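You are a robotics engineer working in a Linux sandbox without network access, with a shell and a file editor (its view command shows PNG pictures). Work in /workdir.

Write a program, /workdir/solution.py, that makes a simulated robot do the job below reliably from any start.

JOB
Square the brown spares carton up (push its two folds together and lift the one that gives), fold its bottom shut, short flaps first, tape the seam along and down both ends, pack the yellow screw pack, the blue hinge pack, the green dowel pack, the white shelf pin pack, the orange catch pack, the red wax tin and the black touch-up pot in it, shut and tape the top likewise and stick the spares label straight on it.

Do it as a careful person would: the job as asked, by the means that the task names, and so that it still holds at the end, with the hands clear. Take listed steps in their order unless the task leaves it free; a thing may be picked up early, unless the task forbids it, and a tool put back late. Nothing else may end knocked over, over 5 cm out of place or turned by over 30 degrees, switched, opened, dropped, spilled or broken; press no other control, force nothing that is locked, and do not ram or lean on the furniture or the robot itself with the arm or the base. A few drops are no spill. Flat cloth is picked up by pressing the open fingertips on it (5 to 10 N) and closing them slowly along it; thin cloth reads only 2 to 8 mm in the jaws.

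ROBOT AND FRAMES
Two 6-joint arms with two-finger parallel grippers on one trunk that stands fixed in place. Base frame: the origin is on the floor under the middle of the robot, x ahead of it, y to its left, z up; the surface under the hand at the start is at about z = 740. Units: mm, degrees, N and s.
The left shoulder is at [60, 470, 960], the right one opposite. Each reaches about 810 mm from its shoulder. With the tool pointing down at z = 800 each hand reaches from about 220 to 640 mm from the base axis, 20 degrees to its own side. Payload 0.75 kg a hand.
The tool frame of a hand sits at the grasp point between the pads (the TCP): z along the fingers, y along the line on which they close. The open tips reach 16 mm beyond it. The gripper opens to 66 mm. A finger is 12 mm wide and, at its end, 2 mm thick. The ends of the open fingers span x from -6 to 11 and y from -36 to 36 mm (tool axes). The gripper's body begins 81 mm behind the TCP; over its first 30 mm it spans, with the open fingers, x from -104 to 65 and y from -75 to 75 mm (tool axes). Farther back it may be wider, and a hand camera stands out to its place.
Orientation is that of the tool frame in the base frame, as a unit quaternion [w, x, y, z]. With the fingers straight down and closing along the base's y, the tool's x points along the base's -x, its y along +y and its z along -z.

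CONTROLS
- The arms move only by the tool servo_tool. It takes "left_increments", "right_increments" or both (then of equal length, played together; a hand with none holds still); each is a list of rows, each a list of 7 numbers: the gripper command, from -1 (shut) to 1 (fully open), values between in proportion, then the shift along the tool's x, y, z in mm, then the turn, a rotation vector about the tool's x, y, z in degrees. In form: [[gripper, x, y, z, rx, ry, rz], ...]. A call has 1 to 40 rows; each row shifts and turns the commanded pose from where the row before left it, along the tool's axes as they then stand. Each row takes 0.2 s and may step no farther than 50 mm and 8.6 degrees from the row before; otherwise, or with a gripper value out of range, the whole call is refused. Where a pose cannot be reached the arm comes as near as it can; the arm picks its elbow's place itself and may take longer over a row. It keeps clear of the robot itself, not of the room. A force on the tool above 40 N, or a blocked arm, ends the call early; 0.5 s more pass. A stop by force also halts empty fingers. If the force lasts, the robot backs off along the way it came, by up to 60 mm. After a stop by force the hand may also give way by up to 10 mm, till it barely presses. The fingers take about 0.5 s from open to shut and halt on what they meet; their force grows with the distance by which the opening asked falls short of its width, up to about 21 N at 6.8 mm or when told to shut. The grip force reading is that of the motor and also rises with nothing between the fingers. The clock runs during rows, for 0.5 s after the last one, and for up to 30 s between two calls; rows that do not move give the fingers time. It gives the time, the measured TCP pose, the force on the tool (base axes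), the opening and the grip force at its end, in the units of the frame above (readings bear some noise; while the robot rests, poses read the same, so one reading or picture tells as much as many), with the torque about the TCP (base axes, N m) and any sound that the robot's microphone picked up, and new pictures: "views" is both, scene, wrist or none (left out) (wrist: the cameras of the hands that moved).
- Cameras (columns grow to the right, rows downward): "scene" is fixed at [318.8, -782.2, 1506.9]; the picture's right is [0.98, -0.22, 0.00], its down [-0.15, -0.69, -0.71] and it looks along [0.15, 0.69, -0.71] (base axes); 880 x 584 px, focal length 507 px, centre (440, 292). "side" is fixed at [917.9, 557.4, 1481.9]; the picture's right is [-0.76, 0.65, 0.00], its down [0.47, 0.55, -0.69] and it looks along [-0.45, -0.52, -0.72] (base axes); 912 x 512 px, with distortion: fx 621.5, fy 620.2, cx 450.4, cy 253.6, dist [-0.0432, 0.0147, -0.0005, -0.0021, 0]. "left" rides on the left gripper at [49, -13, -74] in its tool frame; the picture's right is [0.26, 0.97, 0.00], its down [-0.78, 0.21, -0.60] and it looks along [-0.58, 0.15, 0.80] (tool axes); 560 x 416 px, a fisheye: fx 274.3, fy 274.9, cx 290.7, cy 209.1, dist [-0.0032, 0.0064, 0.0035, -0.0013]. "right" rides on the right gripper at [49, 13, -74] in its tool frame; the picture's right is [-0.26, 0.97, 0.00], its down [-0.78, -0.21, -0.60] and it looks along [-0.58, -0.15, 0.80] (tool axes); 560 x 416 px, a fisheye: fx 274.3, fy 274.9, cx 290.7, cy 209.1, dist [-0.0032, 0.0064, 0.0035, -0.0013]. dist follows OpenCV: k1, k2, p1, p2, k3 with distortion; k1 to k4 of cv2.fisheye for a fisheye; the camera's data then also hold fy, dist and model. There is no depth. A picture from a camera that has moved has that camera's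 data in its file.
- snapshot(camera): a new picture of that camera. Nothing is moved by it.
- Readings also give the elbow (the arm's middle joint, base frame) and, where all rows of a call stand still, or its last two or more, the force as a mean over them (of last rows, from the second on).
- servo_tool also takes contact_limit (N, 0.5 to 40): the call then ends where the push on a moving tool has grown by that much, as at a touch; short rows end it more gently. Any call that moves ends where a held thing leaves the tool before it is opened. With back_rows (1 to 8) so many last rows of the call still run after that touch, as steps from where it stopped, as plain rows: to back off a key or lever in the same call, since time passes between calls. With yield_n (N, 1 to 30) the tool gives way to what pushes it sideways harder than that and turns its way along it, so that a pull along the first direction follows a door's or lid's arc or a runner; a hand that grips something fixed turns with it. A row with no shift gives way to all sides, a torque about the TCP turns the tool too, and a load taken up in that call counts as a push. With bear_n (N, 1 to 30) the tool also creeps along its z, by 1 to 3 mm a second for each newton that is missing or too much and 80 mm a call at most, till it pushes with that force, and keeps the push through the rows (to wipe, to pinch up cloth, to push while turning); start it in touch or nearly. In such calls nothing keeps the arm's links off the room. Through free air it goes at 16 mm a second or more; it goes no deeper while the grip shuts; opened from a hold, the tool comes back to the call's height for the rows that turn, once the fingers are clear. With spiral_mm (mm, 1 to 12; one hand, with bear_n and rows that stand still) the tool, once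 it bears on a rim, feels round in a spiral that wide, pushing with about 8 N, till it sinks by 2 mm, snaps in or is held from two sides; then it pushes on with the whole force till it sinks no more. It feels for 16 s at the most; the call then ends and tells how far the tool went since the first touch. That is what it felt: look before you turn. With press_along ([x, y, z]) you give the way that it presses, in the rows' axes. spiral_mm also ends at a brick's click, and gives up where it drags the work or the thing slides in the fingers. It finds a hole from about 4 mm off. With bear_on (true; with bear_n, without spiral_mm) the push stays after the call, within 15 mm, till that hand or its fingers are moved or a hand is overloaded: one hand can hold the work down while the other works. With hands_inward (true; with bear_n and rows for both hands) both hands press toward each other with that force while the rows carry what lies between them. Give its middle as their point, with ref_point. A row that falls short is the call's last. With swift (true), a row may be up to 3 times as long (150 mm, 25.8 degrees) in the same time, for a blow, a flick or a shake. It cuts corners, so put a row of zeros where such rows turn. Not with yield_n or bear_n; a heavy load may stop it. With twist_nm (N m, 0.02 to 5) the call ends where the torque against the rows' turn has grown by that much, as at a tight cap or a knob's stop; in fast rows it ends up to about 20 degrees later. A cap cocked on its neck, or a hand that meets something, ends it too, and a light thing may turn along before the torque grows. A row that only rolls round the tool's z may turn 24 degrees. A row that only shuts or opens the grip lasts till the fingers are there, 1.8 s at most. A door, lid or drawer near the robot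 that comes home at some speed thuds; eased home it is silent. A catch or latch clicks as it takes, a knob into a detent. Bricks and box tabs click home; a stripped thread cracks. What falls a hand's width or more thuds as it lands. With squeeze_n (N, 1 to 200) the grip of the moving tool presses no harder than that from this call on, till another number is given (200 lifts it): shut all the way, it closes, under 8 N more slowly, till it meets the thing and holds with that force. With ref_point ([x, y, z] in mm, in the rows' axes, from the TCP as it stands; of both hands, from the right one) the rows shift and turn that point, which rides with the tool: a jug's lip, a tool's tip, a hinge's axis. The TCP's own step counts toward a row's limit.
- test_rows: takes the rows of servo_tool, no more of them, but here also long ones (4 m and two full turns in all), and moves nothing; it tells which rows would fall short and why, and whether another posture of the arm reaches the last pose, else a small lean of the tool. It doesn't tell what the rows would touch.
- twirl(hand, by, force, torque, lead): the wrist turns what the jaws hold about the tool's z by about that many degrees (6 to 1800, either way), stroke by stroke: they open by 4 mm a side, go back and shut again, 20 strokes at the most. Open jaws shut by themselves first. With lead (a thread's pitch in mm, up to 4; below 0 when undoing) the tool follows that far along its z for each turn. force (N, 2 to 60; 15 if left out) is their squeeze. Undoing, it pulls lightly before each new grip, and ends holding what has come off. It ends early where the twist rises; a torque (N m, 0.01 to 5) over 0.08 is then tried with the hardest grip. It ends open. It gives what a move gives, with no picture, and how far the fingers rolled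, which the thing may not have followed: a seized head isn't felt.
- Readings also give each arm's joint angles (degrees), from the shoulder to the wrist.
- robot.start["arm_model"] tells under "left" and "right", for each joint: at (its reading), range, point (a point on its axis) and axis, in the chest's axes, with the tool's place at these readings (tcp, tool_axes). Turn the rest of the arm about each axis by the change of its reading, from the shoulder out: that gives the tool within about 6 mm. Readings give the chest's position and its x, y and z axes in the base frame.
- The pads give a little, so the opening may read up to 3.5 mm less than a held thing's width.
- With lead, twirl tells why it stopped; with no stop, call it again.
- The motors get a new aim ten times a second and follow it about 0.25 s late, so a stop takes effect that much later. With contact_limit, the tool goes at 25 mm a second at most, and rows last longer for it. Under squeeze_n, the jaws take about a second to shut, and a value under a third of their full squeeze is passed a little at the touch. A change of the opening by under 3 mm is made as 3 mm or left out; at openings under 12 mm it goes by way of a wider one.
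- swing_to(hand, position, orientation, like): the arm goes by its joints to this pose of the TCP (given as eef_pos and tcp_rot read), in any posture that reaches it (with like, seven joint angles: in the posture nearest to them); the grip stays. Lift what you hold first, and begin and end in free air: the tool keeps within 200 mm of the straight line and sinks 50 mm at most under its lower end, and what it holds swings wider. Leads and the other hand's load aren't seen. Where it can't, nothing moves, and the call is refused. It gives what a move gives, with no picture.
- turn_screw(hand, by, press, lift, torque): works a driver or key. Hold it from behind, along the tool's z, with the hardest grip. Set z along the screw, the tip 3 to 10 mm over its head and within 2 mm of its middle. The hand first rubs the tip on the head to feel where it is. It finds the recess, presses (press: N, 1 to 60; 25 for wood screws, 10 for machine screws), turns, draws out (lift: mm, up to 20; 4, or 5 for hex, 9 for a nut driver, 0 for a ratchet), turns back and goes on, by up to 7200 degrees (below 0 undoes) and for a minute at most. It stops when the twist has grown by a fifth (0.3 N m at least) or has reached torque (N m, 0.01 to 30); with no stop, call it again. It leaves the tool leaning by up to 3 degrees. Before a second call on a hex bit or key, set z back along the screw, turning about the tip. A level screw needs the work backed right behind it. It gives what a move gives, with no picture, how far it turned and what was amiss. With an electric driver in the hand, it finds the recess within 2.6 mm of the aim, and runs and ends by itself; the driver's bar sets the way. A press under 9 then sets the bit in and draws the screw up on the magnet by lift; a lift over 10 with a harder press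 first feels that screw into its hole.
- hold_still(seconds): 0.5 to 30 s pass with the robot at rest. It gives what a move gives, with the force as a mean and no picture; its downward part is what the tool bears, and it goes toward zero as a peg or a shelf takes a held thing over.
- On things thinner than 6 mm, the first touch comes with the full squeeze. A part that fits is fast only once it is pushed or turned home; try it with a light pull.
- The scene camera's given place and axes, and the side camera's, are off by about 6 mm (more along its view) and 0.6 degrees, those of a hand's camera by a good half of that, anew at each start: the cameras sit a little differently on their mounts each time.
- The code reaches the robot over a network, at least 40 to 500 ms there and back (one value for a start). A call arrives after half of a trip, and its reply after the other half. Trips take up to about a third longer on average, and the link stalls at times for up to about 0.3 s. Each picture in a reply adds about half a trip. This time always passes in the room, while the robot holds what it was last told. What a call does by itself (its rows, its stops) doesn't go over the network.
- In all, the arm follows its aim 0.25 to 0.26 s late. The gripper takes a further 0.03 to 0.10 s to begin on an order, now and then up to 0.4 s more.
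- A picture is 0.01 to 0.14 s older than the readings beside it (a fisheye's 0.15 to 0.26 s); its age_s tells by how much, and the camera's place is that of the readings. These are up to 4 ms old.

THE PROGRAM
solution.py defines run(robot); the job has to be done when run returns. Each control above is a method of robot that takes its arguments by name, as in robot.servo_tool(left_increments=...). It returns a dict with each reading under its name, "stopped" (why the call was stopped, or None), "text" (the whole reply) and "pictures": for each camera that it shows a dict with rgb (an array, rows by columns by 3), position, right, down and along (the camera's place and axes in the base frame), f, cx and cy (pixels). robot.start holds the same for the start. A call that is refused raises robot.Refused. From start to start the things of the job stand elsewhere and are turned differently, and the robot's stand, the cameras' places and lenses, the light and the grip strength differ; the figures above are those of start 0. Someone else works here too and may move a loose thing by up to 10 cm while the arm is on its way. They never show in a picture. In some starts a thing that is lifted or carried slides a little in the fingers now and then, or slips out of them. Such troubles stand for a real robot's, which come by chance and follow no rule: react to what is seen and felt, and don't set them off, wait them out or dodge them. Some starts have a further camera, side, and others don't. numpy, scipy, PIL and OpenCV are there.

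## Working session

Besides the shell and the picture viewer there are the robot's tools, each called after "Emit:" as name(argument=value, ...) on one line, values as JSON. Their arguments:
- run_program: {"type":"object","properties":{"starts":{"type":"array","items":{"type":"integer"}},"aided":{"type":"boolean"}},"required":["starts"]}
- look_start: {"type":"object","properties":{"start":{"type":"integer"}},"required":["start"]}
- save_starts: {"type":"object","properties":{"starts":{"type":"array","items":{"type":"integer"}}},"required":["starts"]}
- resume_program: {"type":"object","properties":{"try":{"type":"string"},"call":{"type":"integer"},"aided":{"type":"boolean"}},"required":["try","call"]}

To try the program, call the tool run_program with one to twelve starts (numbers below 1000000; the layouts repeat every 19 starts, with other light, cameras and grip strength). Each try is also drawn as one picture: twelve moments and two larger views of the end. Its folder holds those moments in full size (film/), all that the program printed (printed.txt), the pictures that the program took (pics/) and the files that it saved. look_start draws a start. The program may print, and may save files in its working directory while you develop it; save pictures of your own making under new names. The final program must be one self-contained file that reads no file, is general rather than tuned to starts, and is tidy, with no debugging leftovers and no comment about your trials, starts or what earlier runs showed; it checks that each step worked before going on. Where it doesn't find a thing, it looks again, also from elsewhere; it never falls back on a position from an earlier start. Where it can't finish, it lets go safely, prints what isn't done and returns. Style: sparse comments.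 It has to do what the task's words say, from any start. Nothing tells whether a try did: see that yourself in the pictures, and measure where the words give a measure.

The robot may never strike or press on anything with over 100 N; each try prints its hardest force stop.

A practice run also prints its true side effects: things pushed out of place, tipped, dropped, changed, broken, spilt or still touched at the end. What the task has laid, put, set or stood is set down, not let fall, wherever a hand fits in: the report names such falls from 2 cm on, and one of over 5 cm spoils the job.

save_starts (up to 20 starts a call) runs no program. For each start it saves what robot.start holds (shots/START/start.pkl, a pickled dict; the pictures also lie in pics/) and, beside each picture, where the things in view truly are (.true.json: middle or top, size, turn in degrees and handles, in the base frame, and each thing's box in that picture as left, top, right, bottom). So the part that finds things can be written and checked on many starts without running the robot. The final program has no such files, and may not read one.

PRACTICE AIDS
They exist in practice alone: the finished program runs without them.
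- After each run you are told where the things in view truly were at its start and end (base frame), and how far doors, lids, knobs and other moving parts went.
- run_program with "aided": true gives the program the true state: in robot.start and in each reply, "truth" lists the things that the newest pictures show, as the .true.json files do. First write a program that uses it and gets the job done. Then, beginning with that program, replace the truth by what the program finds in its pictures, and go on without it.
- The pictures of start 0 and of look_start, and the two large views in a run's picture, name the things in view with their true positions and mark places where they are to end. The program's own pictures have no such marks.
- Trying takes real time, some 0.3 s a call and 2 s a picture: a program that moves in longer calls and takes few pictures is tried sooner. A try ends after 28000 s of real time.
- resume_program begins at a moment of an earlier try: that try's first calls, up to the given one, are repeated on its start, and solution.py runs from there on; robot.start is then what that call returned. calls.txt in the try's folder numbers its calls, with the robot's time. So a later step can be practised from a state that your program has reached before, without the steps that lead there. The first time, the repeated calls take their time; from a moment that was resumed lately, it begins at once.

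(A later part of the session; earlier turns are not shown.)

```bash
cd /workdir && cat p3_job.py
```

```text
# ---------------------------------------------------------------- handling the carton

def drag(bot, C, goal):
    """Slides the flat or the taped carton with a fingertip of each hand pressed on it."""
    spots = ((-40, -20, 12), (210, -20, 15)) if C.flat else ((-90, 45, 2), (90, -45, 2))

    def press(pose, up=0, force=0, pull=0):
        way = {}
        for h, spot, azimuth in zip(HANDS, spots, (-25 if C.flat else -55, 25)):
            R, path = tool(azimuth, 15), Place(goal, C.o[2]).at(*spot) - C.at(*spot)
            way[h] = (tip_at(Place(pose, C.o[2] + up).at(*spot), R), R, -1, pull * unit(path) - Z * force)
        return way
    approach(bot, C, press(C.pose, 140 if C.flat else 80), press(C.pose, 60))
    bot.go(press(C.pose, 25), settle=1)
    bot.go(press(C.pose), press(C.pose, 0, 6), step=6)
    bot.go(*(press(p, 0, 6, 2.5) for p in steps(C.pose, goal, 8)), step=8, turn=2)
    bot.go(press(goal, 2), press(goal, 60), step=12)


def square_up(bot, C, deeper):
    """The left hand pins the lower flap's ledge, lightly or it would dig in; the right pushes the far fold in and lifts it."""
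    RL = frame(-Z * cs(46) + C.b * sn(46), x=-C.a)

    def ledge(v, z, force=0):
        return tip_at(C.at(20, v, z), RL, -2), RL, -1, -Z * force

    def fork(s, z, lean):
        R = frame(-Z * cs(lean) - C.a * sn(lean), x=-C.b)
        return tip_at(C.at(s, -40, z), R, -33), R, 1

    def arc(t):
        return fork(120 + 160 * cs(t) + CARD * sn(t), CARD + 160 * sn(t) - CARD * cs(t), min(14 + 0.6 * t, 50 + 0.1 * t))
    approach(bot, C, {'left': ledge(-148, 60), 'right': fork(296, 75, 14)})
    bot.go({'left': ledge(-146, 7), 'right': fork(297, 3.5, 14)}, step=12, settle=3)
    bot.move('left', ledge(-131, 6.5), ledge(-126, 4), ledge(-126, 3.5, 6), step=3)
    C = C.but((*C.at(0, 8, 0)[:2], C.yaw), 30, lying=True)
    bot.move('right', fork(284 - deeper, 3.5, 14), fork(282 - deeper, 20, 16), *map(arc, steps(8, 32, 8)), step=4)
    gives = fit(C.shape, C.x, (6, 6, 3, 4), shoot(bot, [*HANDS, *bot.fixed]))[1] > 0.33
    if gives:
        bot.move('right', *map(arc, steps(32, 138, 8)), step=8)
        bot.wait(15)
    bot.move('right', *map(arc, steps(138, 62, 8) if gives else steps(32, 0, 8)), step=10)
    bot.move('left', ledge(-134, 4), ledge(-146, 12), step=4)
    bot.go({'left': ledge(-150, 35), 'right': bot.shifted('right', vec(0, -12, 30))},
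           {'left': (vec(290, C.o[1], 860),), 'right': bot.shifted('right', vec(0, -50, 110))}, {'left': (vec(280, C.o[1] + 10, 990),)})
    check(gives, 'the fold did not give')
    return C.but(lying=True)


def stand_up(bot, C, pose):
    """Takes the lying carton by the two short flaps that face the robot and stands it with them up."""
    def pinch(c, yaw, pitch, depth=15, grip=-1, slant=0):
        Rc = rot(Z, yaw) @ rot(X, -pitch)
        R = frame(Rc @ vec(0, cs(15), -sn(15)), y=-Rc[:, 0])
        return {h: (c + Rc @ vec(SIDE[h] * LONG + slant, depth - 133.5, 30), R, grip) for h in HANDS}
    c, slant, rim = C.at(0, 0, 88.5), 117 * cs(C.shear), RIM[C.end]
    out = pinch(c, C.yaw, 0, -26, 1, slant)
    approach(bot, C, {h: (p + vec(-10, -40 * SIDE[h], 140), R, 1) for h, (p, R, _) in out.items()})
    bot.go(out, settle=1)
    bot.go(pinch(c, C.yaw, 0, 15, 1, slant), step=10)
    bot.jaws(HANDS, -1, squeeze_n=200)
    check(min(arm.width for arm in bot.arm.values()) > 1.2, 'a short flap was missed')
    keys = np.array([[*c, C.yaw, 0], [*c + 25 * Z, C.yaw, 0], [c[0] - 15, c[1] / 2, 915, -90, 30],
                     [410, 0, 917, -90, 60], [*pose[:2], 900, -90, 90], [*pose[:2], rim - 28, pose[2], 90], [*pose[:2], rim - 51, pose[2], 90]])
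    way = [k for a, b in zip(keys, keys[1:]) for k in steps(a, b, 10)]
    bot.convey(*(pinch(k[:3], *k[3:]) for k in (keys[0], *way)), step=12, turn=4, hold=2)
    bot.jaws(HANDS, 0)
    bot.go(pinch(keys[-1, :3], pose[2], 90, -35, 0), step=12)


def fold_short(bot, B):
    """Bends both short flaps past flat, so that they stay nearly shut."""
    def push(t, out=0, up=0, bent=0):
        way = {}
        for h in HANDS:
            o = B.a * SIDE[h]
            along, face = Z * cs(t) - o * sn(t), o * cs(t) + Z * sn(t)
            R = frame(-Z * cs(20) - o * sn(20), x=-o)
            p = B.o + o * (LONG + out) + Z * (up - 4) + 66 * along + 1.7 * face
            way[h] = (tip_at(p - R[:, 0] * 6 * cs(np.clip(t, 0, 90)), R), R, 0.6, -face * 3.5 * bent)
        return way
    start, most = min(*B.short, 20), 133 if B.end == 'top' else 138
    approach(bot, B, push(start, 25 - start / 4, 75))
    bot.go(push(start, 16 - start / 3), settle=1)
    bot.go(*(push(t, bent=min(1, (t - start) / 25)) for t in np.r_[start, steps(start, most, 10)]), step=10)
    bot.wait(15)
    bot.go(*(push(t) for t in steps(most, 50, 12)), push(45, up=75), step=15)


def spread(bot, B, short):
    """Bends a pair of top flaps outward, to make room for the hand."""
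    def push(t, inside=0, up=0, force=0):
        way = {}
        for h in HANDS:
            o = SIDE[h] * (B.a if short else -B.b)
            along, face = Z * cs(t) + o * sn(t), Z * sn(t) - o * cs(t)
            R = frame(-Z * cs(12) - B.a * SIDE[h] * sn(12), x=-o) if short else tool(B.yaw + 90 + 90 * SIDE[h], 35)
            p = B.o + o * ((LONG if short else WIDE) - inside) + Z * (up - 4 * short) + 66 * along + (3 + 7 * cs(t)) * face
            way[h] = (tip_at(p, R), R, 0.6 if short else -1, -face * force)
        return way
    approach(bot, B, push(0, 15, 70))
    bot.go(push(0, 15), settle=1)
    bot.go(*(push(t, force=(3 if short else 5) * min(1, t / 25)) for t in np.r_[0, steps(0, 88, 8)]), step=8, hold=15)
    bot.go(*(push(t) for t in steps(88, 25, 12)), push(25, up=70), step=15)


def carry(bot, B, pose):
    """Lifts the carton by its two long flaps, first raising them if they are splayed, and sets it down at another pose."""
    weight, splayed = 8 if B.end == 'top' else 1.3, 50 * (min(B.long) < -30)

    def pinch(pose, up=0, grip=-1, force=0, out=0, bent=splayed > 0):
        P, way = Place(pose, B.o[2]), {}
        for h, lean in zip(HANDS, (30, 14)):
            a, o = P.a * SIDE[h], -P.b * SIDE[h]
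            way[h] = (P.o + a * 28 + o * (WIDE + out) + Z * (74 + up), frame(-Z * cs(lean) - a * sn(lean), x=a), grip, Z * force / 2 - o * 4 * bent)
        return way

    def arc(pose, t, clear=0, up=0):
        return pinch(pose, FLAP * (cs(t) - 1) + up, 1, 0, max(0, FLAP * sn(t) - 30 + clear), np.clip((splayed - t) / 35, 0, 1))
    approach(bot, B, arc(B.pose, splayed, 18, 70))
    bot.go(arc(B.pose, splayed, 18), step=12, settle=1)
    if splayed:
        bot.go(*(arc(B.pose, t) for t in np.linspace(splayed, 20, 6)), pinch(B.pose, 0, 1), step=8)
    bot.jaws(HANDS, -1, squeeze_n=200)
    check(min(arm.width for arm in bot.arm.values()) > 1.2, 'a long flap was missed')
    bot.convey(pinch(B.pose), *(pinch(p, 12, force=weight) for p in (B.pose, *steps(B.pose, pose, 10))), step=10, turn=4)
    bot.go(pinch(pose), step=4, settle=1, tol=2)
    bot.jaws(HANDS, 1)
    bot.go(*(arc(pose, t) for t in np.linspace(0, splayed, 6)), arc(pose, splayed, 12, 60), step=12)


def fold_long(bot, B):
    """Pushes both long flaps shut, then holds them with the two fingers of the left hand."""
    tools = {'left': tool(B.yaw - 45, 38), 'right': tool(B.yaw + 90, 30)}

    def push(t, out=0, up=0, force=0):
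        way = {}
        for h, R in tools.items():
            o = -B.b * SIDE[h]
            along, face = Z * cs(t) - o * sn(t), o * cs(t) + Z * sn(t)
            p = B.o + o * (WIDE + out) + Z * up + 56 * along + (3 + 3 * cs(t)) * face
            way[h] = (tip_at(p, R), R, -1, -face * force)
        return way
    start = min(*B.long, 55) - 12
    approach(bot, B, push(start, max(0, 16 - start * 0.7), 80))
    bot.go(push(start, max(0, 8 - start * 0.7)), settle=1)
    stages = [start, *(t for t in (30, 55, 78) if t > start)]
    for a, z in zip(stages, stages[1:]):
        bot.go(*(push(t, force=6.5 * np.clip((t - start - 12) / 20, 0, 1)) for t in steps(a, z, 6)), step=6, settle=2, tol=2.5)
    bot.go(push(84, force=7), push(90, force=11), step=6)
    bot.wait(12)
    bot.left.trim *= 0
    bot.move('left', push(90)['left'], push(70, up=70)['left'], hold_shut(B, 8, 95))
    bot.move('left', hold_shut(B, 8, 66), settle=1)
    bot.move('left', hold_shut(B, 0, 30, 3), hold_shut(B, 0, 4, 10), step=6)
    bot.right.trim *= 0
    bot.go({'right': push(90)['right'], 'left': hold_shut(B, 0, 4, 20)}, {'right': push(90, up=25)['right']},
           {'right': push(90, 50, 110)['right']})


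def hold_shut(B, v, z, force=0):
    R = tool(B.yaw - 20, 38)
    return tip_at(B.at(-68, v, z), R), R, 1, -Z * force


def squeeze(c, yaw, roll=0, tilt=0, force=0, out=0, grip=1):
    """Fingertips on both end walls, on the line through c. They only grip when nearly head-on."""
    Rc, way = rot(Z, yaw) @ rot(X, -roll), {}
    for h in HANDS:
        n, w = -SIDE[h] * Rc[:, 0], Rc[:, 2]
        R = frame(n * cs(tilt) - w * sn(tilt), x=-n * sn(tilt) - w * cs(tilt))
        way[h] = (tip_at(c - n * (LONG + 3 + out), R), R, grip, n * force)
    return way


def lay_down(bot, B, pose):
    """Lifts the taped carton and lays it on its side, the open end toward the robot."""
    def hold(k, force=8, out=0, tilt=0):
        return squeeze(k[:3], k[3], k[4] + 20, tilt, force, out, 0.4)
    c, end = B.at(0, -50, -50), vec(*pose[:2], TABLE + WIDE + 51)
    keys = np.array([[*c, B.yaw, 0], [*c + 30 * Z, B.yaw, 0], [*(c + end)[:2] / 2, 935, -90, 45], [*end + 30 * Z, -90, 90], [*end, -90, 90]])
    approach(bot, B, hold(keys[0], 0, 30, 8), step=15)
    bot.go(hold(keys[0], 0, 10, 5), step=15, settle=1)
    bot.go(hold(keys[0], 0), hold(keys[0]), step=3)
    bot.convey(hold(keys[0]), *(hold(k) for a, b in zip(keys, keys[1:]) for k in steps(a, b, 10)), step=10, turn=4)
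    bot.go(hold(keys[-1], 0), hold(keys[-1], 0, 25), step=6)
    bot.go(hold(keys[-1] + vec(-30, 0, 110, 0, 0), 0, 45))


# ---------------------------------------------------------------- the tape gun

ROLLER, GUN_MASS_AT, GUN_WEIGHT = vec(235, -31, 0), vec(120, 8, -3), 4.5  # from the middle of the handle
SPLAY = 38  # angle between the fingers and the handle while the gun hangs


class Gun:
    """Where the gun lies and where it belongs, and how it sits in the jaws: the grip point in its own frame, its angle to the fingers."""

    def __init__(self, place, arm):
        self.place, self.home, self.begun, self.roll_offset = place, None, None, arm.offset[5]

    def hand(self, roller, yaw, lean=0, push=NO_FORCE):
        """The waypoint that puts the roller there and presses with push; the gun twists in the jaws under load."""
        G = rot(Z, yaw) @ rot(Y, 90) @ rot(Z, lean)
        p = roller + G @ (self.grip - ROLLER)
        moment = (np.cross(roller - p, push) + np.cross(G @ (GUN_MASS_AT - self.grip), Z * GUN_WEIGHT)) / 1000
        R = rot(G[:, 2], 7.5 * np.tanh(moment @ G[:, 2] / 0.55)) @ frame(G @ vec(cs(self.splay), 0, -sn(self.splay)), y=-G[:, 1])
        return p + G[:, 1] * 2.5 * (push @ G[:, 1]), R, -1, np.r_[push + Z * GUN_WEIGHT, moment]

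    def on(self, B, a, z, lean=0, along=0, up=0, v=0):
        """The roller at a place on the carton, the lean changed as far as the reach requires."""
        ways = [self.hand(B.at(a, v, z), B.yaw - 90, lean + k, B.a * along + Z * up) for k in (range(16) if a > 0 else range(0, -6, -1))]
        return next((w for w in ways if stretch('right', *w[:2]) < 588), ways[-1])

    def resting(self, pitch, lean, x):
        """The waypoint with the nose on the board and the handle raised, canted or swung to keep the wrist off its stop."""
        rise, raised = 258 * sn(pitch) - 12 * sn(pitch) ** 2 + 29 * (cs(pitch) - 1), min(1, pitch / 40)
        for k in np.arange(0, 20, 0.5):
            p = self.place.at(x, 240 * cs(pitch) * sn(k * raised), rise)
            R = rot(self.place.a, k * (raised - 1)) @ tool(self.place.yaw - k * raised, lean, 180)
            if -170 < ik('right', p, R)[5] - self.roll_offset < 0:
                break
        return p, R, -1, Z * min(pitch / 6, 2 + pitch / 45)

    def way_to(self, B):
        turns = np.linspace(self.place.yaw - 20, B.yaw - 90, 6)
        spots = np.linspace(vec(370, -380, 1100), vec(430, -370, 1100), 6)
        return [(p, tool(yaw, 16 - self.splay, 180), -1, Z * GUN_WEIGHT) for p, yaw in zip(spots, turns)] + [self.on(B, 185, 865 - B.o[2])]


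def take_gun(bot, gun):
    """Grips the handle from above and lifts it, so that the gun pivots nose down in the jaws."""
    G = gun.place = see_gun(bot, gun.place)
    R = gun.resting(0, 6, 0)[1]
    bot.move('right', (G.at(0, 20, 150), tool(G.yaw - 25, 10, 180), 0.7), (G.at(0, 0, 45), rot(Z, -5) @ R), settle=1)
    confirm(bot, 'tape gun', lying_gun, G.pose, ['right', *bot.fixed])
    bot.move('right', (G.o, R), step=10, settle=1)
    bot.jaws(['right'], -1)
    check(18 < bot.right.width < 28, 'the tape gun was missed')
    gun.home, gun.grip, gun.splay, gun.spot = gun.home or G, vec(-13, 0, -9), SPLAY, (185, -50, 0)
    back = (370 - G.o[0]) / G.a[0]
    way = [gun.resting(p, min(6, 90 - SPLAY - p), back * p / 74) for p in steps(0, 74, 8)]
    way = (G.o, R), *way, (way[-1][0] + 70 * Z, rot(Z, -5) @ way[-1][1], -1, Z * GUN_WEIGHT)
    bot.convey(*({'right': w} for w in way), step=10, turn=3)


def put_gun(bot, B, gun):
    """Takes the left hand away, brings the gun back over the carton from wherever it is, and lays it down."""
    a, z, lean = gun.spot[:3]
    if z < 10:
        a = np.sign(a) * max(abs(a), 165)
        bot.move('right', gun.on(B, a, z + 4, min(lean, 30)), step=5, turn=3, hold=2)
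    bot.move('left', (bot.left.aim[0], None, None, NO_FORCE), bot.shifted('left', 65 * Z), (B.at(-20, 200, 110),), REST['left'])
    if a < 150:
        bot.move('right', gun.on(B, a, 45, 5), gun.on(B, max(a, -20), 45, 0, v=-60), gun.on(B, 170, 45, 0, v=-130), step=20, turn=5)
    G = gun.place = gun.home
    way = [gun.resting(p, 6 + p / 8, 250 * (1 - cs(p))) for p in np.linspace(56, 0, 8)]
    bot.move('right', *gun.way_to(B)[::-1], (way[0][0] + 80 * Z, rot(Z, -5) @ way[0][1]), step=20, turn=5)
    bot.move('right', *way, (G.at(0, 0, -3),), step=10, turn=3, hold=2)
    bot.jaws(['right'], 0.7)
    bot.move('right', (G.at(0, 0, 45), rot(Z, -5) @ way[-1][1]), (G.at(0, 20, 150), tool(G.yaw - 25, 10, 180)), step=15)


def steady(B, z, force=0):
    R = tool(B.yaw - 40, 42)
    return tip_at(B.at(15, 62, z), R), R, -1, -Z * force


def see_grip(bot, gun):
    """Measures how the gun sits in the jaws."""
    def model(x):
        G = bot.right.R @ frame(vec(cs(x[2]), 0, -sn(x[2])), y=-Y) @ rot(Z, x[3])
        return gun_shape(bot.right.p - G @ vec(x[0], 0, x[1]), G)
    x, _ = fit(model, (gun.grip[0], gun.grip[2], gun.splay, 0), (5, 4, 5, 4), shoot(bot, ['right', *bot.fixed]))
    gun.grip, gun.splay = vec(x[0], 0, x[1]), x[2]


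def tape(bot, B, gun):
    """Starts the tape on the far end wall, rolls it along the seam and cuts it on the near one. Corners are taken in the air."""
    def roll(*spots, step=5, **options):
        gun.spot = spots[0]
        bot.move('right', *(gun.on(B, *s) for s in spots), step=step, turn=3, hold=2, **options)
        gun.spot = spots[-1]

    def bear(a, z, lean, push):
        """Presses the roller on an end wall till the load pries the jaws, and tells where that was."""
        free = bot.right.width
        roll((a, z, lean), (a, z, lean, push))
        for _ in range(4):
            if bot.right.width < free + 0.8:
                a += 4 * np.sign(push)
                roll((a, z, lean, push))
        return a
    low = -44 if B.end == 'top' else -58
    bot.move('right', *gun.way_to(B), step=20, turn=5)
    for push in (3, 4, 5):
        roll((160, low, 3), step=10, settle=1)
        see_grip(bot, gun)
        roll((148, low, 3), step=10, settle=1)
        bot.heard = []
        gun.splay -= 2
        a = bear(135, low, 3, -push)
        roll((a, low + 10, 3, -push, 1))
        roll((a, low + 20, 4, -push, 1))
        roll((a, -12, 5, -push, 1))
        roll((a + 5, -10, 5))
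        if 'rip' in bot.heard:
            break
    check('rip' in bot.heard, 'the tape did not stick')
    gun.begun = B.end
    roll((a + 9, 6, 7))
    see_grip(bot, gun)
    roll((a - 1, 23, 7), (a - 30, 23, 2), settle=1)
    roll((a - 30, 14, 0), (a - 30, 14, 0, 0, -7))
    check(bot.right.miss[2] > -8, 'the roller missed the top of the carton')
    roll((a - 42, 14, -1, -1.2, -7), (0, 14, -4, -1.2, -7))
    bot.move('left', hold_shut(B, 0, 4), hold_shut(B, 0, 50), (B.at(-100, 200, 110),))
    roll((-85, 14, -6, -1.2, -7))
    bot.move('left', (B.at(-20, 200, 110), steady(B, 0)[1], -1), steady(B, 50))
    bot.move('left', steady(B, 3), steady(B, 3, 12), step=8)
    roll((-106, 14, -6, -1.2, -7))
    roll((-112, 14, -6, 0, -2), (-116, 24, -6))
    see_grip(bot, gun)
    roll((-130, 24, 18), (-142, 16, 34))
    roll((-152, 0, 46), (-154, -24, 53))
    a, low = bear(-134, -18, 53, 3), -45 if B.end == 'top' else -61
    for a in a + vec(1, 5, 9):
        roll((a, -30, 53, 3, -1))
        bot.heard = []
        roll((a, low, 53, 3, -1))
        if 'rip' in bot.heard or B.end == 'top':
            break
        roll((a, -20, 53, 3, 1))
    roll((a, low, 45, 3, 0))
    roll((a, low, 35, 2, 0))


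# ---------------------------------------------------------------- the spares and the label

# place in the carton, low things where the short flaps dip in; lean of the hand; grip off the middle
BERTHS = {'yellow screw pack': ((-4, -33, 0), 25, 0), 'blue hinge pack': ((-71, 33, 0), -10, 18),
          'green dowel pack': ((12, 33, 0), 25, 0), 'white shelf pin pack': ((-80, -33, 0), -10, 12),
          'orange catch pack': ((76, -33, 0), 28, -12), 'red wax tin': ((82, 33, 0), 28, 0),
          'black touch-up pot': ((-4, -30, 35), 25, 0)}


def grasp(name, P):
    (length, width, height), (_, lean, off) = SPARES[name][0], BERTHS[name]
    G = rot(Z, (-90 if length == width else -90 + wrap(P.yaw + 90, 180)) + 180 * (lean < 0))
    return P.o + G @ vec(off, 0, height - 1), G @ tool(0, lean)


def pack(bot, B, name, P):
    """Takes one of the spares from the place P and sets it down in the carton."""
    (_, width, height), ((a, b, z), lean, off), (p, R) = SPARES[name][0], BERTHS[name], grasp(name, P)
    bot.move('left', (p + 45 * Z, R, 1), settle=2)
    confirm(bot, name, partial(spare_shape, name=name), (*P.pose, P.o[2]), ['left'], 4 * ('pack' in name))
    bot.move('left', (p, R), step=12, settle=1, tol=2)
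    bot.jaws(['left'], -1, squeeze_n=12)
    check(abs(bot.left.width - width + 1) < 5, f'the {name} was missed')
    lift = (p, R), (p + 30 * Z, R), (np.r_[p[:2], 918 + height], R)
    cant = 0 if z else 16 * np.sign(b)
    G = B.R @ rot(X, cant)
    q, R = B.at(a, b, FLOOR - B.o[2] + z + 2 + width / 2 * abs(sn(cant))) + G @ vec(off, 0, height - 1), G @ tool(0, lean)
    over = np.r_[(q - B.R @ vec(a / 4, b / 3, 0))[:2], 918 + height], R
    bot.convey(*({'left': w} for w in (*lift, over)), step=20)
    bot.move('left', (q + 45 * Z, R), step=15, settle=2)
    bot.move('left', (q, R), step=8, settle=1)
    check(abs(bot.left.width - width + 1) < 5, f'the {name} slipped')
    bot.jaws(['left'], min(1, (width + 12) / 33 - 1))
    bot.move('left', (q - R[:, 2] * 25,), over, step=20)


def nip(P, x, z=0, grip=-1, y=0):
    """The right hand reaching in low, one finger over the other."""
    R = frame(P.a * cs(30) - Z * sn(30), x=-P.b)
    return tip_at(P.at(x, y, z), R), R, grip


def dab(P, x, y, z, force=0):
    R = tool(P.yaw - 90, 20)
    return tip_at(P.at(x, y, z), R), R, -1, -Z * force


def take_label(bot, L):
    """Nips the end that stands out of the feeder and peels the label off; the wrist has to flip over for that."""
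    bot.move('right', (L.at(-75, 0, 95), tool(0, 15, 90), 0))
    for z in (65, 80, 55, 95):
        with suppress(bot.robot.Refused):
            bot.flip('right', *nip(L, -75, z)[:2], True)
            break
    check(bot.right.q[4] < 0, 'the wrist could not flip over')
    bot.move('right', nip(L, -75, 6, 0), step=15, settle=2)
    confirm(bot, 'label', label_shape, (*L.pose, L.o[2]), ['right', *bot.fixed])
    bot.move('right', nip(L, -44, 0, 0), step=6, settle=2)
    bot.jaws(['right'], -1)
    bot.move('right', nip(L, -46, 10), nip(L, -50, 40), step=4)
    bot.move('right', nip(L, -50, 65), step=10)
    check(fit(label_shape, (*L.pose, L.o[2]), (4, 4, 2), shoot(bot, ['right']))[1] < 0.3, 'the label was missed')


def lay_label(bot, L, P):
    """The label hangs from the fingers: its free end lands first, and the left hand pins it while the right lets go in the air."""
    bot.move('right', nip(L, -50, 100, y=20), nip(L, -50, 120, y=120), nip(P, -30, 110, y=-200), nip(P, -15, 95), step=15, settle=2)
    for x, z in ((-15, 75), (-22, 60), (-30, 45), (-37, 30), (-39, 22)):
        bot.move('right', nip(P, x, z), step=5, settle=1)
    bot.move('left', dab(P, 0, 190, 110), dab(P, 30, 30, 70), dab(P, 30, 0, 15), settle=1)
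    bot.move('left', dab(P, 30, 0, 1), dab(P, 30, 0, 1, 6), step=4)
    bot.jaws(['right'], -0.55)
    bot.move('right', nip(P, -60, 22, -0.55), nip(P, -80, 24, -0.55), step=3)
    bot.move('right', nip(P, -80, 70, -0.55), nip(P, -30, 100, -0.55, -200), step=15)
    bot.move('left', dab(P, 30, 0, 1), dab(P, 30, 0, 15), step=6)


def press_label(bot, P):
    """Dabs the label down all over; wiping would drag the carton along."""
    for y, way in ((-9, -1), (9, 1), (27, -1), (-27, 1)):
        bot.move('left', *(dab(P, x * way, y, *at) for x in np.linspace(-48, 48, 6) for at in ((12,), (1, 3), (1, 6), (1, 3), (12,))), step=20)
```

```bash
cd /workdir && cat p4_run.py devrun.py build.py t44.py vt.py
```

```text
# ---------------------------------------------------------------- the job

WORK, TAPING = vec(482, 45, -90), vec(358, -125, -29)  # about where the hands reach best for squaring and for taping
SPARES_AREA = [(x, y) for x in (280, 450, 620) for y in (230, 410)]


def near(P, pose, mm, degrees):
    return norm(P.pose[:2] - pose[:2]) < mm and abs(P.yaw - pose[2]) < degrees


class Job:
    """Each step starts from the carton as last seen and ends with a check, so it can be taken again after a mishap."""

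    def __init__(self, robot):
        self.bot, self.carton, self.spares, self.lifted, self.tries = Body(robot), None, {}, None, 0

    def see(self, expected, unsure='', hands=HANDS):
        self.earlier, self.carton = self.carton, expected
        self.carton = see_carton(self.bot, expected, unsure, hands)
        return self.carton

    def review(self):
        """Finds the carton anew, as expected or else as it was before."""
        for C in (self.carton, self.earlier):
            with suppress(Stuck):
                return self.see(C, 'shear' if C.lying else 'short long')
        raise Stuck('the carton was not found')

    def insist(self, step):
        for self.tries in range(4):
            try:
                if self.tries and self.carton:
                    self.review()
                step()
                return True
            except (Stuck, self.bot.robot.Refused) as why:
                print(f'Trouble: {why}.')
                with suppress(Stuck, self.bot.robot.Refused):
                    let_go(self.bot)
        return False

    def look_around(self):
        views = get_bearings(self.bot)
        self.label = see_label(self.bot, Place((480, -495, 0), FEEDER))
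        self.gun = Gun(Place((*self.label.at(-91, 118, 0)[:2], self.label.yaw + 2), HANDLE), self.bot.right)
        self.earlier = self.carton = see_carton(self.bot, Carton((430, 40, -90, 2, 0, 0, 0, 0), 'bottom', True))
        room = Room(views, self.carton)

        def elbow_room(pose):
            finger = min(norm((Place(pose, HANDLE).at(338, b, 0) - self.gun.place.at(131, 29, 0))) for b in range(-72, 0, 12)) - 55
            return min(room.about(pose, (-121, 305), (-138, 146)), finger, 14) - 0.08 * norm((pose - WORK) * (2, 1, 6))
        self.work = max((WORK + (x, y, yaw) for x in (0, -6) for y in range(-20, 45, 4) for yaw in (0, -2, -4)), key=elbow_room)
        self.inset = X * max(0, room.edge - 255)
        x = max(0, room.edge - 270)
        self.taping = max((TAPING + (x, y, -x / 7) for y in range(-8, 40, 4)), key=lambda pose: min(room.about(pose, (0, 124), (-89, 0)), 16))

    def square(self):
        C = self.carton
        if C.shear < 45:
            C = self.see(C.but(shear=2, short=0, long=0, lying=True)) if self.tries else C
            for _ in range(3):
                if not near(C, self.work, 10, 3):
                    drag(self.bot, C, self.work)
                    C = self.see(C.but(self.work, 2, lying=True))
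            C = self.see(square_up(self.bot, C, 2 * self.tries), 'shear')
        check(C.shear >= 45, 'the carton is not square')

    def stand(self):
        C = self.carton
        if C.lying:
            pose = self.inset + ((360, -25, -90) if C.end == 'top' else (365, 0, -90))
            stand_up(self.bot, C, pose)
            self.see(C.but(pose))

    def short_flaps(self):
        fold_short(self.bot, self.carton)
        check(min(self.see(self.carton.but(short=84), 'short').short) > 60, 'a short flap stands open')

    def to_taping(self):
        C = self.carton
        carry(self.bot, C, self.taping)
        check(near(self.see(C.but(self.taping, long=-17 * (C.end == 'top'))), self.taping, 20, 8), 'the carton is out of place')

    def seal(self):
        bot, gun, shut = self.bot, self.gun, self.carton.but(short=90, long=90)
        begun, tail = gun.begun == shut.end, 46 if self.tries < 3 else 30
        if begun and taped(bot, self.see(shut), tail):
            return
        fold_long(bot, self.carton)
        C = self.see(shut, 'long' * (not begun), ['right'])
        check(min(C.long) > 70, 'a long flap stands open')
        take_gun(bot, gun)
        try:
            tape(bot, C, gun)
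        finally:
            bot.wait(1)
            if bot.right.width > 15:
                put_gun(bot, C, gun)
        check(taped(bot, self.see(C.but(short=90, long=90)), tail), 'the tape is not all there')

    def turn_over(self):
        pose = vec(425, 0, -92) + self.inset / 2
        for _ in range(3):
            C = self.carton.but(short=90, long=90, lying=False)
            if not self.carton.lying and not near(C, pose, 30, 9):
                drag(self.bot, C, pose)
                self.see(C.but(pose))
        if not self.carton.lying:
            pose = vec(WORK[0], 0, -90)
            lay_down(self.bot, self.carton, pose)
            self.see(self.carton.but(pose, 90, 0, 0, 'top', True))

    def spread(self):
        for pair in ('short', 'long'):
            if max(getattr(self.carton, pair)) > -30:
                spread(self.bot, self.carton, pair == 'short')
                check(max(getattr(self.see(self.carton.but(**{pair: -49}), pair), pair)) < -30, f'a {pair} flap is in the way')

    def pack(self, name):
        bot, C = self.bot, self.carton
        if self.tries or name not in self.spares:
            self.spares = locate_spares(bot, list(SPARES)[list(SPARES).index(name):], vec(440, 320, BOARD), SPARES_AREA)
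        if name not in self.spares:
            check(self.lifted == name and locate_spares(bot, [name], C.o, [C.o[:2]], FLOOR), f'the {name} was not found')
            return
        P = self.spares[name]
        p, R = grasp(name, P)
        P = see_spare(bot, name, P, [{'left': (p - 165 * R[:, 2], R, 1)}, *above('left', P.o)])
        self.lifted = name
        pack(bot, C, name, P)

    def look_again(self):
        self.see(self.carton)

    def label_place(self):
        return Place((*self.carton.at(0, 40, 0)[:2], self.carton.yaw), RIM['top'] + 2)

    def fetch_label(self):
        try:
            self.label = see_label(self.bot, self.label)
        except Stuck:
            see_label(self.bot, self.label_place())
            return
        take_label(self.bot, self.label)
        lay_label(self.bot, self.label, self.label_place())

    def press_label(self):
        bot = self.bot
        press_label(bot, self.label_place())
        withdraw(bot, {'left': REST['left']})
        rest(bot)
        C = self.see(self.carton)
        askew = abs(see_label(bot, self.label_place()).yaw - C.yaw)
        withdraw(bot)
        if askew > 5:
            print(f'Not done: the label is {askew:.0f} degrees askew.')

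    def plan(self):
        shut = [self.short_flaps, self.to_taping, self.seal]
        return {'square the carton up': [self.look_around, self.square], 'shut and tape its bottom': [self.stand, *shut],
                'turn it over': [self.turn_over, self.stand, self.spread],
                **{f'pack the {name}': [partial(self.pack, name)] for name in SPARES},
                'shut and tape the top': [self.look_again, *shut], 'stick the label on': [self.fetch_label, self.press_label]}


def run(robot):
    job = Job(robot)
    plan = job.plan()
    for what, work in list(plan.items()):
        if not all(map(job.insist, work)):
            print(f'Not done: {", ".join(plan)}.')
            return
        del plan[what]
"dev only: truth, logs of views, state log for resume"
import pickle,glob,copy,os,time,traceback
np.set_printoptions(precision=1,suppress=True,linewidth=200)
LOG=[]; T={}; NOW={}; MODE={'eyes':'truth'}; COUNT=[0]
def shoot(bot,cameras):
    out=[]; NOW.clear()
    for name in cameras:
        r=bot.robot.snapshot(camera=name); NOW.update({t['name'].replace('brown spares carton ','').replace('brown spares ',''):t for t in r.get('truth',[])})
        out.append(View(bot,name,r['pictures'][name])); out[-1].raw=r['pictures'][name]
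    T.update(NOW); LAST[:]=out; bot.views=out; return out
LAST=[]
def keep(bot,what,views,**k):
    COUNT[0]+=1; os.makedirs('looks',exist_ok=True)
    raw=[(v.name,{**v.raw,'rgb':cv2.imencode('.png',v.rgb)[1]},v.arms) for v in views]
    pickle.dump(dict(what=what,views=raw,offset={h:a.offset for h,a in bot.arm.items()},stand=bot.left.stand,mount=bot.mount,gain=bot.gain,truth=dict(NOW),t=bot.reply['t'],step=MODE.get('step'),hand=(bot.right.p,bot.right.R),**k),open('looks/%03d.pkl'%COUNT[0],'wb'))
def true_carton(end,lying,guess):
    c=lambda k:vec(*T[k]['centre']); yaw=T['carton']['yaw']; x=vec(*guess)
    x[2]=yaw=guess[2]+wrap(yaw-guess[2],180); R=rot(Z,yaw); x[3]=sh=T['right wall']['now'] if 'right wall' in T else 90
    mid=c('carton') if lying else c('carton')+(1 if end=='bottom' else -1)*87*(R[:,1]*sn(sh)+R[:,0]*cs(sh))
    x[:2]=mid[:2]; names=('left','right','front','back') if end=='bottom' else ('left','right','back','front')
    for i,k in enumerate(names): x[4+i]=T.get(f'{k} {end} flap',{}).get('now',x[4+i])
    return x
def true_x(what,guess):
    if what=='flat carton': t=T['carton']; return np.r_[t['centre'][:2],t['yaw'],guess[3:]]
    if what=='carton': return true_carton(*MODE['carton'],guess)
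    if what=='label': t=T['spares label']; return vec(*t['centre'][:2],t['yaw']+90,guess[3])
    if what=='tape gun': t=T['red carton tape gun']; return vec(*t['handles'][0][:2],t['yaw'])
    t=T[what]; return vec(*t['centre'][:2],guess[2]+wrap(t['yaw']-guess[2],180)*('pack' in what),t['foot_top_z'][0])
_find,_see_carton,_see_grip,_locate,_bearings,_confirm,_taped=find,see_carton,see_grip,locate_spares,get_bearings,confirm,taped
I=lambda x:' '.join('%d'%round(v) for v in x)
def find(bot,what,model,guess,spread,posts,cameras=(),*a,**k):
    try: x=_find(bot,what,model,guess,spread,posts,cameras,*a,**k)
    except Stuck: keep(bot,what,LAST,guess=guess,carton=MODE.get('carton'),true=None); say('NOTFOUND',what,'%.2f %.2f'%(DBG.get('agree',0),DBG.get('sharp',0))); raise
    try: tr=true_x(what,guess) if T else None
    except KeyError: tr=None
    say(what[:10],I(x),'| e',None if tr is None else I(x-tr),'| %.2f'%DBG['agree'])
    keep(bot,what,LAST,guess=guess,carton=MODE.get('carton'),true=tr,x=x,spread=spread,ranges=a[0] if a else ()); return x
def see_carton(bot,C,*a,**k): MODE['carton']=(C.end,C.lying); return _see_carton(bot,C,*a,**k)
def confirm(bot,what,model,x,*a):
    try: _confirm(bot,what,model,x,*a)
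    finally:
        say('confirm',what[:10],I([DBG['here'],DBG['there'],DBG['off']]))
        if DBG['here']<20 or DBG['off']>6: keep(bot,'confirm '+what,LAST,guess=x,carton=MODE.get('carton'))
def taped(bot,C,tail):
    DBG['tape']=[]; v=bot.views; r=_taped(bot,C,tail); say('taped',r,*['n%d:%s'%((c>=0).sum(),I(100*np.percentile(c[c>=0],[0,20])) if (c>=0).any() else '') for c in DBG['tape']]); keep(bot,'taped',v,guess=C.x,carton=(C.end,False)); return r
def gun_in_hand(bot):
    t=T['red carton tape gun']; H=np.array(t['handles'][0]); d=np.array(t['centre'])-H
    y=-bot.right.R[:,1]; e=d-y*(d@y); ang=np.degrees(np.arctan2(d@y,norm(e)))-10.7
    x=unit(e)*cs(ang)+y*sn(ang); y=unit(y-x*(x@y)); G=np.c_[x,y,np.cross(x,y)]
    return H,G,ang,np.degrees(np.arctan2(-bot.right.R[:,2]@G[:,2],bot.right.R[:,2]@unit(e))),(bot.right.p-H)@G
def see_grip(bot,gun):
    guess=(gun.grip[0],gun.grip[2],gun.splay,0); _see_grip(bot,gun); tr=None
    if T: H,G,tw,phi,grip=gun_in_hand(bot); tr=vec(grip[0],grip[2],phi,tw)
    say('grip',gun.grip[::2],round(gun.splay,1),tr,bot.right.width); keep(bot,'grip',LAST,guess=guess,true=tr)
def locate_spares(bot,*a): DBG['spares']={}; r=_locate(bot,*a); say('spares',*['%s %.2f e%s'%(k[:3],s,I([norm(vec(*x[:2])-T[k]['centre'][:2])]) if k in T else '') for k,(s,x) in DBG['spares'].items()]); keep(bot,'spares',DBG['views']); return r
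def get_bearings(bot):
    t=time.process_time(); views=_bearings(bot); keep(bot,'tour',views); say('cal',bot.left.offset,bot.right.offset,bot.left.stand,bot.fixed,'like %.2f'%DBG['likeness'].min(),'cpu %.0f'%(time.process_time()-t)); return views
_send=Body.send; FILM={}
def _traced(bot,rows,**o):
    try: _send(bot,rows,**o)
    finally:
        r=bot.reply; fr=[f for f in traceback.extract_stack() if f.name not in('go','move','roll','jaws','_traced','withdraw','convey','approach','bear','_approach')][-1]; st=MODE.get('step',(0,''))
        f=open('trace.txt','a'); f.write('%.1f %s %s | %s\n'%(r['t'],fr.name,fr.line[:60],' | '.join('%s %s miss %s F %s w %.1f'%(h[0],bot.arm[h].p,bot.arm[h].miss,vec(*r[h+'_contact_force']).round().astype(int).tolist(),bot.arm[h].width) for h in rows)+' '+str(r.get('heard') or '')+' '+str(r['stopped'] or '')))
        if fr.name in FILM:
            keepl=list(LAST); bv=getattr(bot,'views',None); now=dict(NOW); v=shoot(bot,[c for c in FILM[fr.name] if c in bot.mount][:2]); os.makedirs('reel',exist_ok=True)
            for w in v: cv2.imwrite('reel/%06.1f_%s.jpg'%(r['t'],w.name),w.rgb[...,::-1],[1,92])
            pickle.dump(dict(truth=dict(NOW),hands={h:(a.p,a.R) for h,a in bot.arm.items()},cams={w.name:(w.p,w.R,w.f,w.c) for w in v}),open('reel/%06.1f.pkl'%r['t'],'wb'))
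            if 'carton' in NOW: f.write('      carton %s yaw %.0f %s\n'%(vec(*T['carton']['centre']),T['carton']['yaw'],[(k[:12],round(t['now'])) for k,t in NOW.items() if 'now' in t and ('right wall' in k or MODE.get('carton',('bottom',))[0]+' flap' in k)]))
            if fr.name in('tape','take_gun','put_gun') and 'red carton tape gun' in NOW:
                H,G,tw,phi,grip=gun_in_hand(bot); B=JOB.carton; f.write('      roller %s grip %s phi %.1f twist %.1f\n'%((H+G@ROLLER-B.o)@B.R,grip,phi,tw))
            LAST[:]=keepl; bot.views=bv; NOW.clear(); NOW.update(now)
        f.close()
Body.send=_traced
def say(*a):
    b=JOB.bot; h=''.join(k[0] if k in('rip','snap') else ' '+k+' ' for k in b.heard if k)
    with open('notes.txt','a') as f: print('%4.0f'%b.reply['t'],*a,*([h] if h and h!=MODE.get('heard') else []),file=f)
    MODE['heard']=h
def mark(name):
    bot=JOB.bot; st={k:v for k,v in vars(JOB).items() if k!='bot'}; bs={k:v for k,v in vars(bot).items() if k not in('robot','reply','arm','left','right','views')}
    pk=lambda v:('@',type(v).__name__,{k:pk(w) for k,w in vars(v).items()}) if isinstance(v,(Place,Gun)) else {k:pk(w) for k,w in v.items()} if isinstance(v,dict) else copy.deepcopy(v)
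    LOG.append((bot.reply['t'],name,{h:copy.deepcopy(vars(a)) for h,a in bot.arm.items()},dict(T),pk(st),pk(bs))); pickle.dump(LOG,open('log.pkl','wb')); say('MARK',name)
def begin(robot,runs=None):
    "resumes at the mark of these earlier runs whose time and pose match robot.start"
    global JOB
    if robot.start['t']<1: JOB=Job(robot); return 0
    def un(v):
        if isinstance(v,tuple) and v and isinstance(v[0],str) and v[0]=='@': o=object.__new__(globals()[v[1]]); vars(o).update(un(v[2])); return o
        return {k:un(w) for k,w in v.items()} if isinstance(v,dict) else v
    best=(9,)
    for f in sorted(glob.glob('/workdir/runs/*/log.pkl'))[::-1]:
        if int(f.split('/')[-2][:3])<65: continue
        L=pickle.load(open(f,'rb'))
        for i,l in enumerate(L):
            d=abs(l[0]-robot.start['t'])+sum(norm(fk(h,l[2][h]['q'])[0]-robot.start[h+'_eef_pos']) for h in HANDS)
            if d<best[0]-0.01: best=(d,L[:i+1],f)
    LOG.extend(best[1]); _,name,arms,tr,st,bs=LOG[-1]; print('resumed',name,best[2],best[0])
    JOB=object.__new__(Job); JOB.bot=bot=object.__new__(Body); bot.doubted=np.zeros(2); vars(bot).update(un(bs)); bot.robot=robot; bot.arm={h:Arm(h) for h in HANDS}; bot.left,bot.right=bot.arm['left'],bot.arm['right']
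    for h,a in bot.arm.items(): vars(a).update(arms[h])
    vars(JOB).update(un(st)); T.update(tr); bot.wait(0.5); return int(name.split()[0])+1
_let_go=let_go
def let_go(bot):
    import sys; e=sys.exc_info()[1]; say('TROUBLE',MODE['step'],repr(e),[(f.name,f.line[:60]) for f in traceback.extract_tb(e.__traceback__) if f.name not in('go','move','send','check','_traced','insist')][-3:],'miss',bot.left.miss,bot.right.miss)
    print('  at',MODE['step'],'t=%.0f'%bot.reply['t']); keep(bot,'trouble',shoot(bot,list(bot.mount))); _let_go(bot)
def steps_of(job): return [(getattr(s,'__name__',None) or s.args[0][:6],s) for w in job.plan().values() for s in w]
def play(robot,last=99):
    first=begin(robot)
    for i,(name,step) in list(enumerate(steps_of(JOB)))[first:last+1]:
        MODE['step']=(i,name)
        if not JOB.insist(step): print('GAVE UP',i,name); return False
        if i==0: say('work',JOB.work,'inset',JOB.inset[0],'taping',JOB.taping)
        JOB.bot.wait(0.5); mark('%d %s'%(i,name)); JOB.bot.heard=[]
    import resource; print('finished t=%.0f cpu %.0f rss %d'%(JOB.bot.reply['t'],time.process_time(),resource.getrusage(0).ru_maxrss//1024)); return True
def begin_at(robot,run,index):
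    "restores the calibration and the job from a mark of that run; the arms are taken as they stand"
    global JOB
    def un(v):
        if isinstance(v,tuple) and v and isinstance(v[0],str) and v[0]=='@': o=object.__new__(globals()[v[1]]); vars(o).update(un(v[2])); return o
        return {k:un(w) for k,w in v.items()} if isinstance(v,dict) else v
    _,name,arms,tr,st,bs=next(l for l in pickle.load(open(f'/workdir/runs/{run}/log.pkl','rb')) if int(l[1].split()[0])==index)
    JOB=object.__new__(Job); JOB.bot=bot=object.__new__(Body); bot.doubted=np.zeros(2); vars(bot).update(un(bs)); bot.robot=robot; bot.arm={h:Arm(h) for h in HANDS}; bot.left,bot.right=bot.arm['left'],bot.arm['right']
    for h,a in bot.arm.items(): vars(a).update(arms[h])
    vars(JOB).update(un(st)); bot.take(robot.start)
    for a in bot.arm.values(): a.rebase(a.q); a.grip=a.width/33-1 if a.width>3 else -1
    return bot
import sys
parts=['p1_arm.py','p2_see.py','p2b_shapes.py','p2c_look.py','p3_job.py','p4_run.py']+(['devrun.py','exp.py'] if len(sys.argv)<2 else [])
open('solution.py','w').write('\n\n'.join(open(p).read() for p in parts))
"spares: scores of present and absent ones; taped with the long tail"
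exec(open('vt.py').read())
from multiprocessing import Pool
AREA=[(x, y) for x in (280, 450, 620) for y in (230, 410)]
def one(f):
    bot,views,d=load(f); out=[]; t=time.process_time()
    for name in SPARES:
        s,x=max(match(partial(spare_shape,name=name),(*p,-90,BOARD),(6,6,8*('pack' in name)),views,100,90) for p in AREA)
        tr=d['truth'].get(name); on=tr is not None and tr['centre'][1]>130
        out.append('%s%s%.2f%s'%(name[:2],'+' if on else '-',s,'!%d,%d'%x[:2] if on and norm(vec(*x[:2])-tr['centre'][:2])>12 or not on and s>0.25 else ''))
    return f.split('/')[1][9:],len(views),*out,'cpu %.0f'%(time.process_time()-t)
with Pool(2) as p:
    for r in p.map(one,list(looks(sys.argv[1],['spares']))): print(*r)
"vision test helpers"
import pickle,time,sys,glob,os
for _f in ('p1_arm.py','p2_see.py','p2b_shapes.py','p2c_look.py'): exec(compile(open(_f).read(),_f,'exec'))
np.set_printoptions(precision=1,suppress=True,linewidth=200)
class Rb: pass
def draw(v,shape,W=400,pad=25):
    E=shape.edges; seen=v.shows(E.mean(1),shape.solids); u=v.pixel(E)
    if seen.sum()<3: lo,hi=np.zeros(2,int),np.array(v.rgb.shape[1::-1])
    else:
        lo,hi=u[seen].reshape(-1,2).min(0)-pad,u[seen].reshape(-1,2).max(0)+pad; c=(lo+hi)/2; r=max((hi-lo)[0],(hi-lo)[1]*4/3)/2; lo,hi=c-[r,r*.75],c+[r,r*.75]
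    s=W/(hi[0]-lo[0]); im=cv2.warpAffine((255*(v.rgb[...,::-1]/255.)**0.8).astype(np.uint8),np.array([[s,0,-s*lo[0]],[0,s,-s*lo[1]]]),(W,W*3//4),flags=cv2.INTER_CUBIC)
    for a in (u[seen].mean(1)-lo)*s: cv2.circle(im,(int(a[0]*8),int(a[1]*8)),9,(255,255,0),-1,cv2.LINE_AA,3)
    return im
def sheet(ims,cols,lab=None):
    for i,im in enumerate(ims):
        if lab: cv2.putText(im,str(lab[i]),(3,14),0,0.45,(0,255,255),1)
    while len(ims)%cols: ims.append(ims[0]*0)
    cv2.imwrite('v/a.png',np.vstack([np.hstack(ims[i:i+cols]) for i in range(0,len(ims),cols)]))
def load(f,fresh=False,cal=None):
    d=pickle.load(open(f,'rb')); bot=Rb(); bot.arm={h:Arm(h) for h in HANDS}; bot.left,bot.right=bot.arm.values(); bot.mount,bot.gain=d['mount'],d['gain']
    for h in HANDS: bot.arm[h].offset=d['offset'][h]*(not fresh); bot.arm[h].stand=d.get('stand',np.zeros(6))*(not fresh)
    if fresh: bot.mount={k:np.zeros(6) for k in bot.mount}; bot.gain={k:np.ones(3) for k in bot.mount}
    cal=os.path.dirname(f)+'/../cal.pkl'
    if not fresh and os.path.exists(cal) and '/062_' in f: bot.left.offset,bot.right.offset,bot.left.stand,bot.mount=pickle.load(open(cal,'rb')); bot.right.stand=bot.left.stand
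    views=[]
    for name,raw,arms in d['views']:
        for h,(q,w) in arms.items(): a=bot.arm[h]; a.q,a.width=q,w; a.p,a.R=a.pose(q)
        views.append(View(bot,name,{**raw,'rgb':cv2.imdecode(raw['rgb'],1)}))
    return bot,views,d
def looks(pat,what=None):
    for f in sorted(glob.glob(f'runs/{pat}/looks/*.pkl')):
        if what is None or pickle.load(open(f,'rb'))['what'] in what: yield f
```

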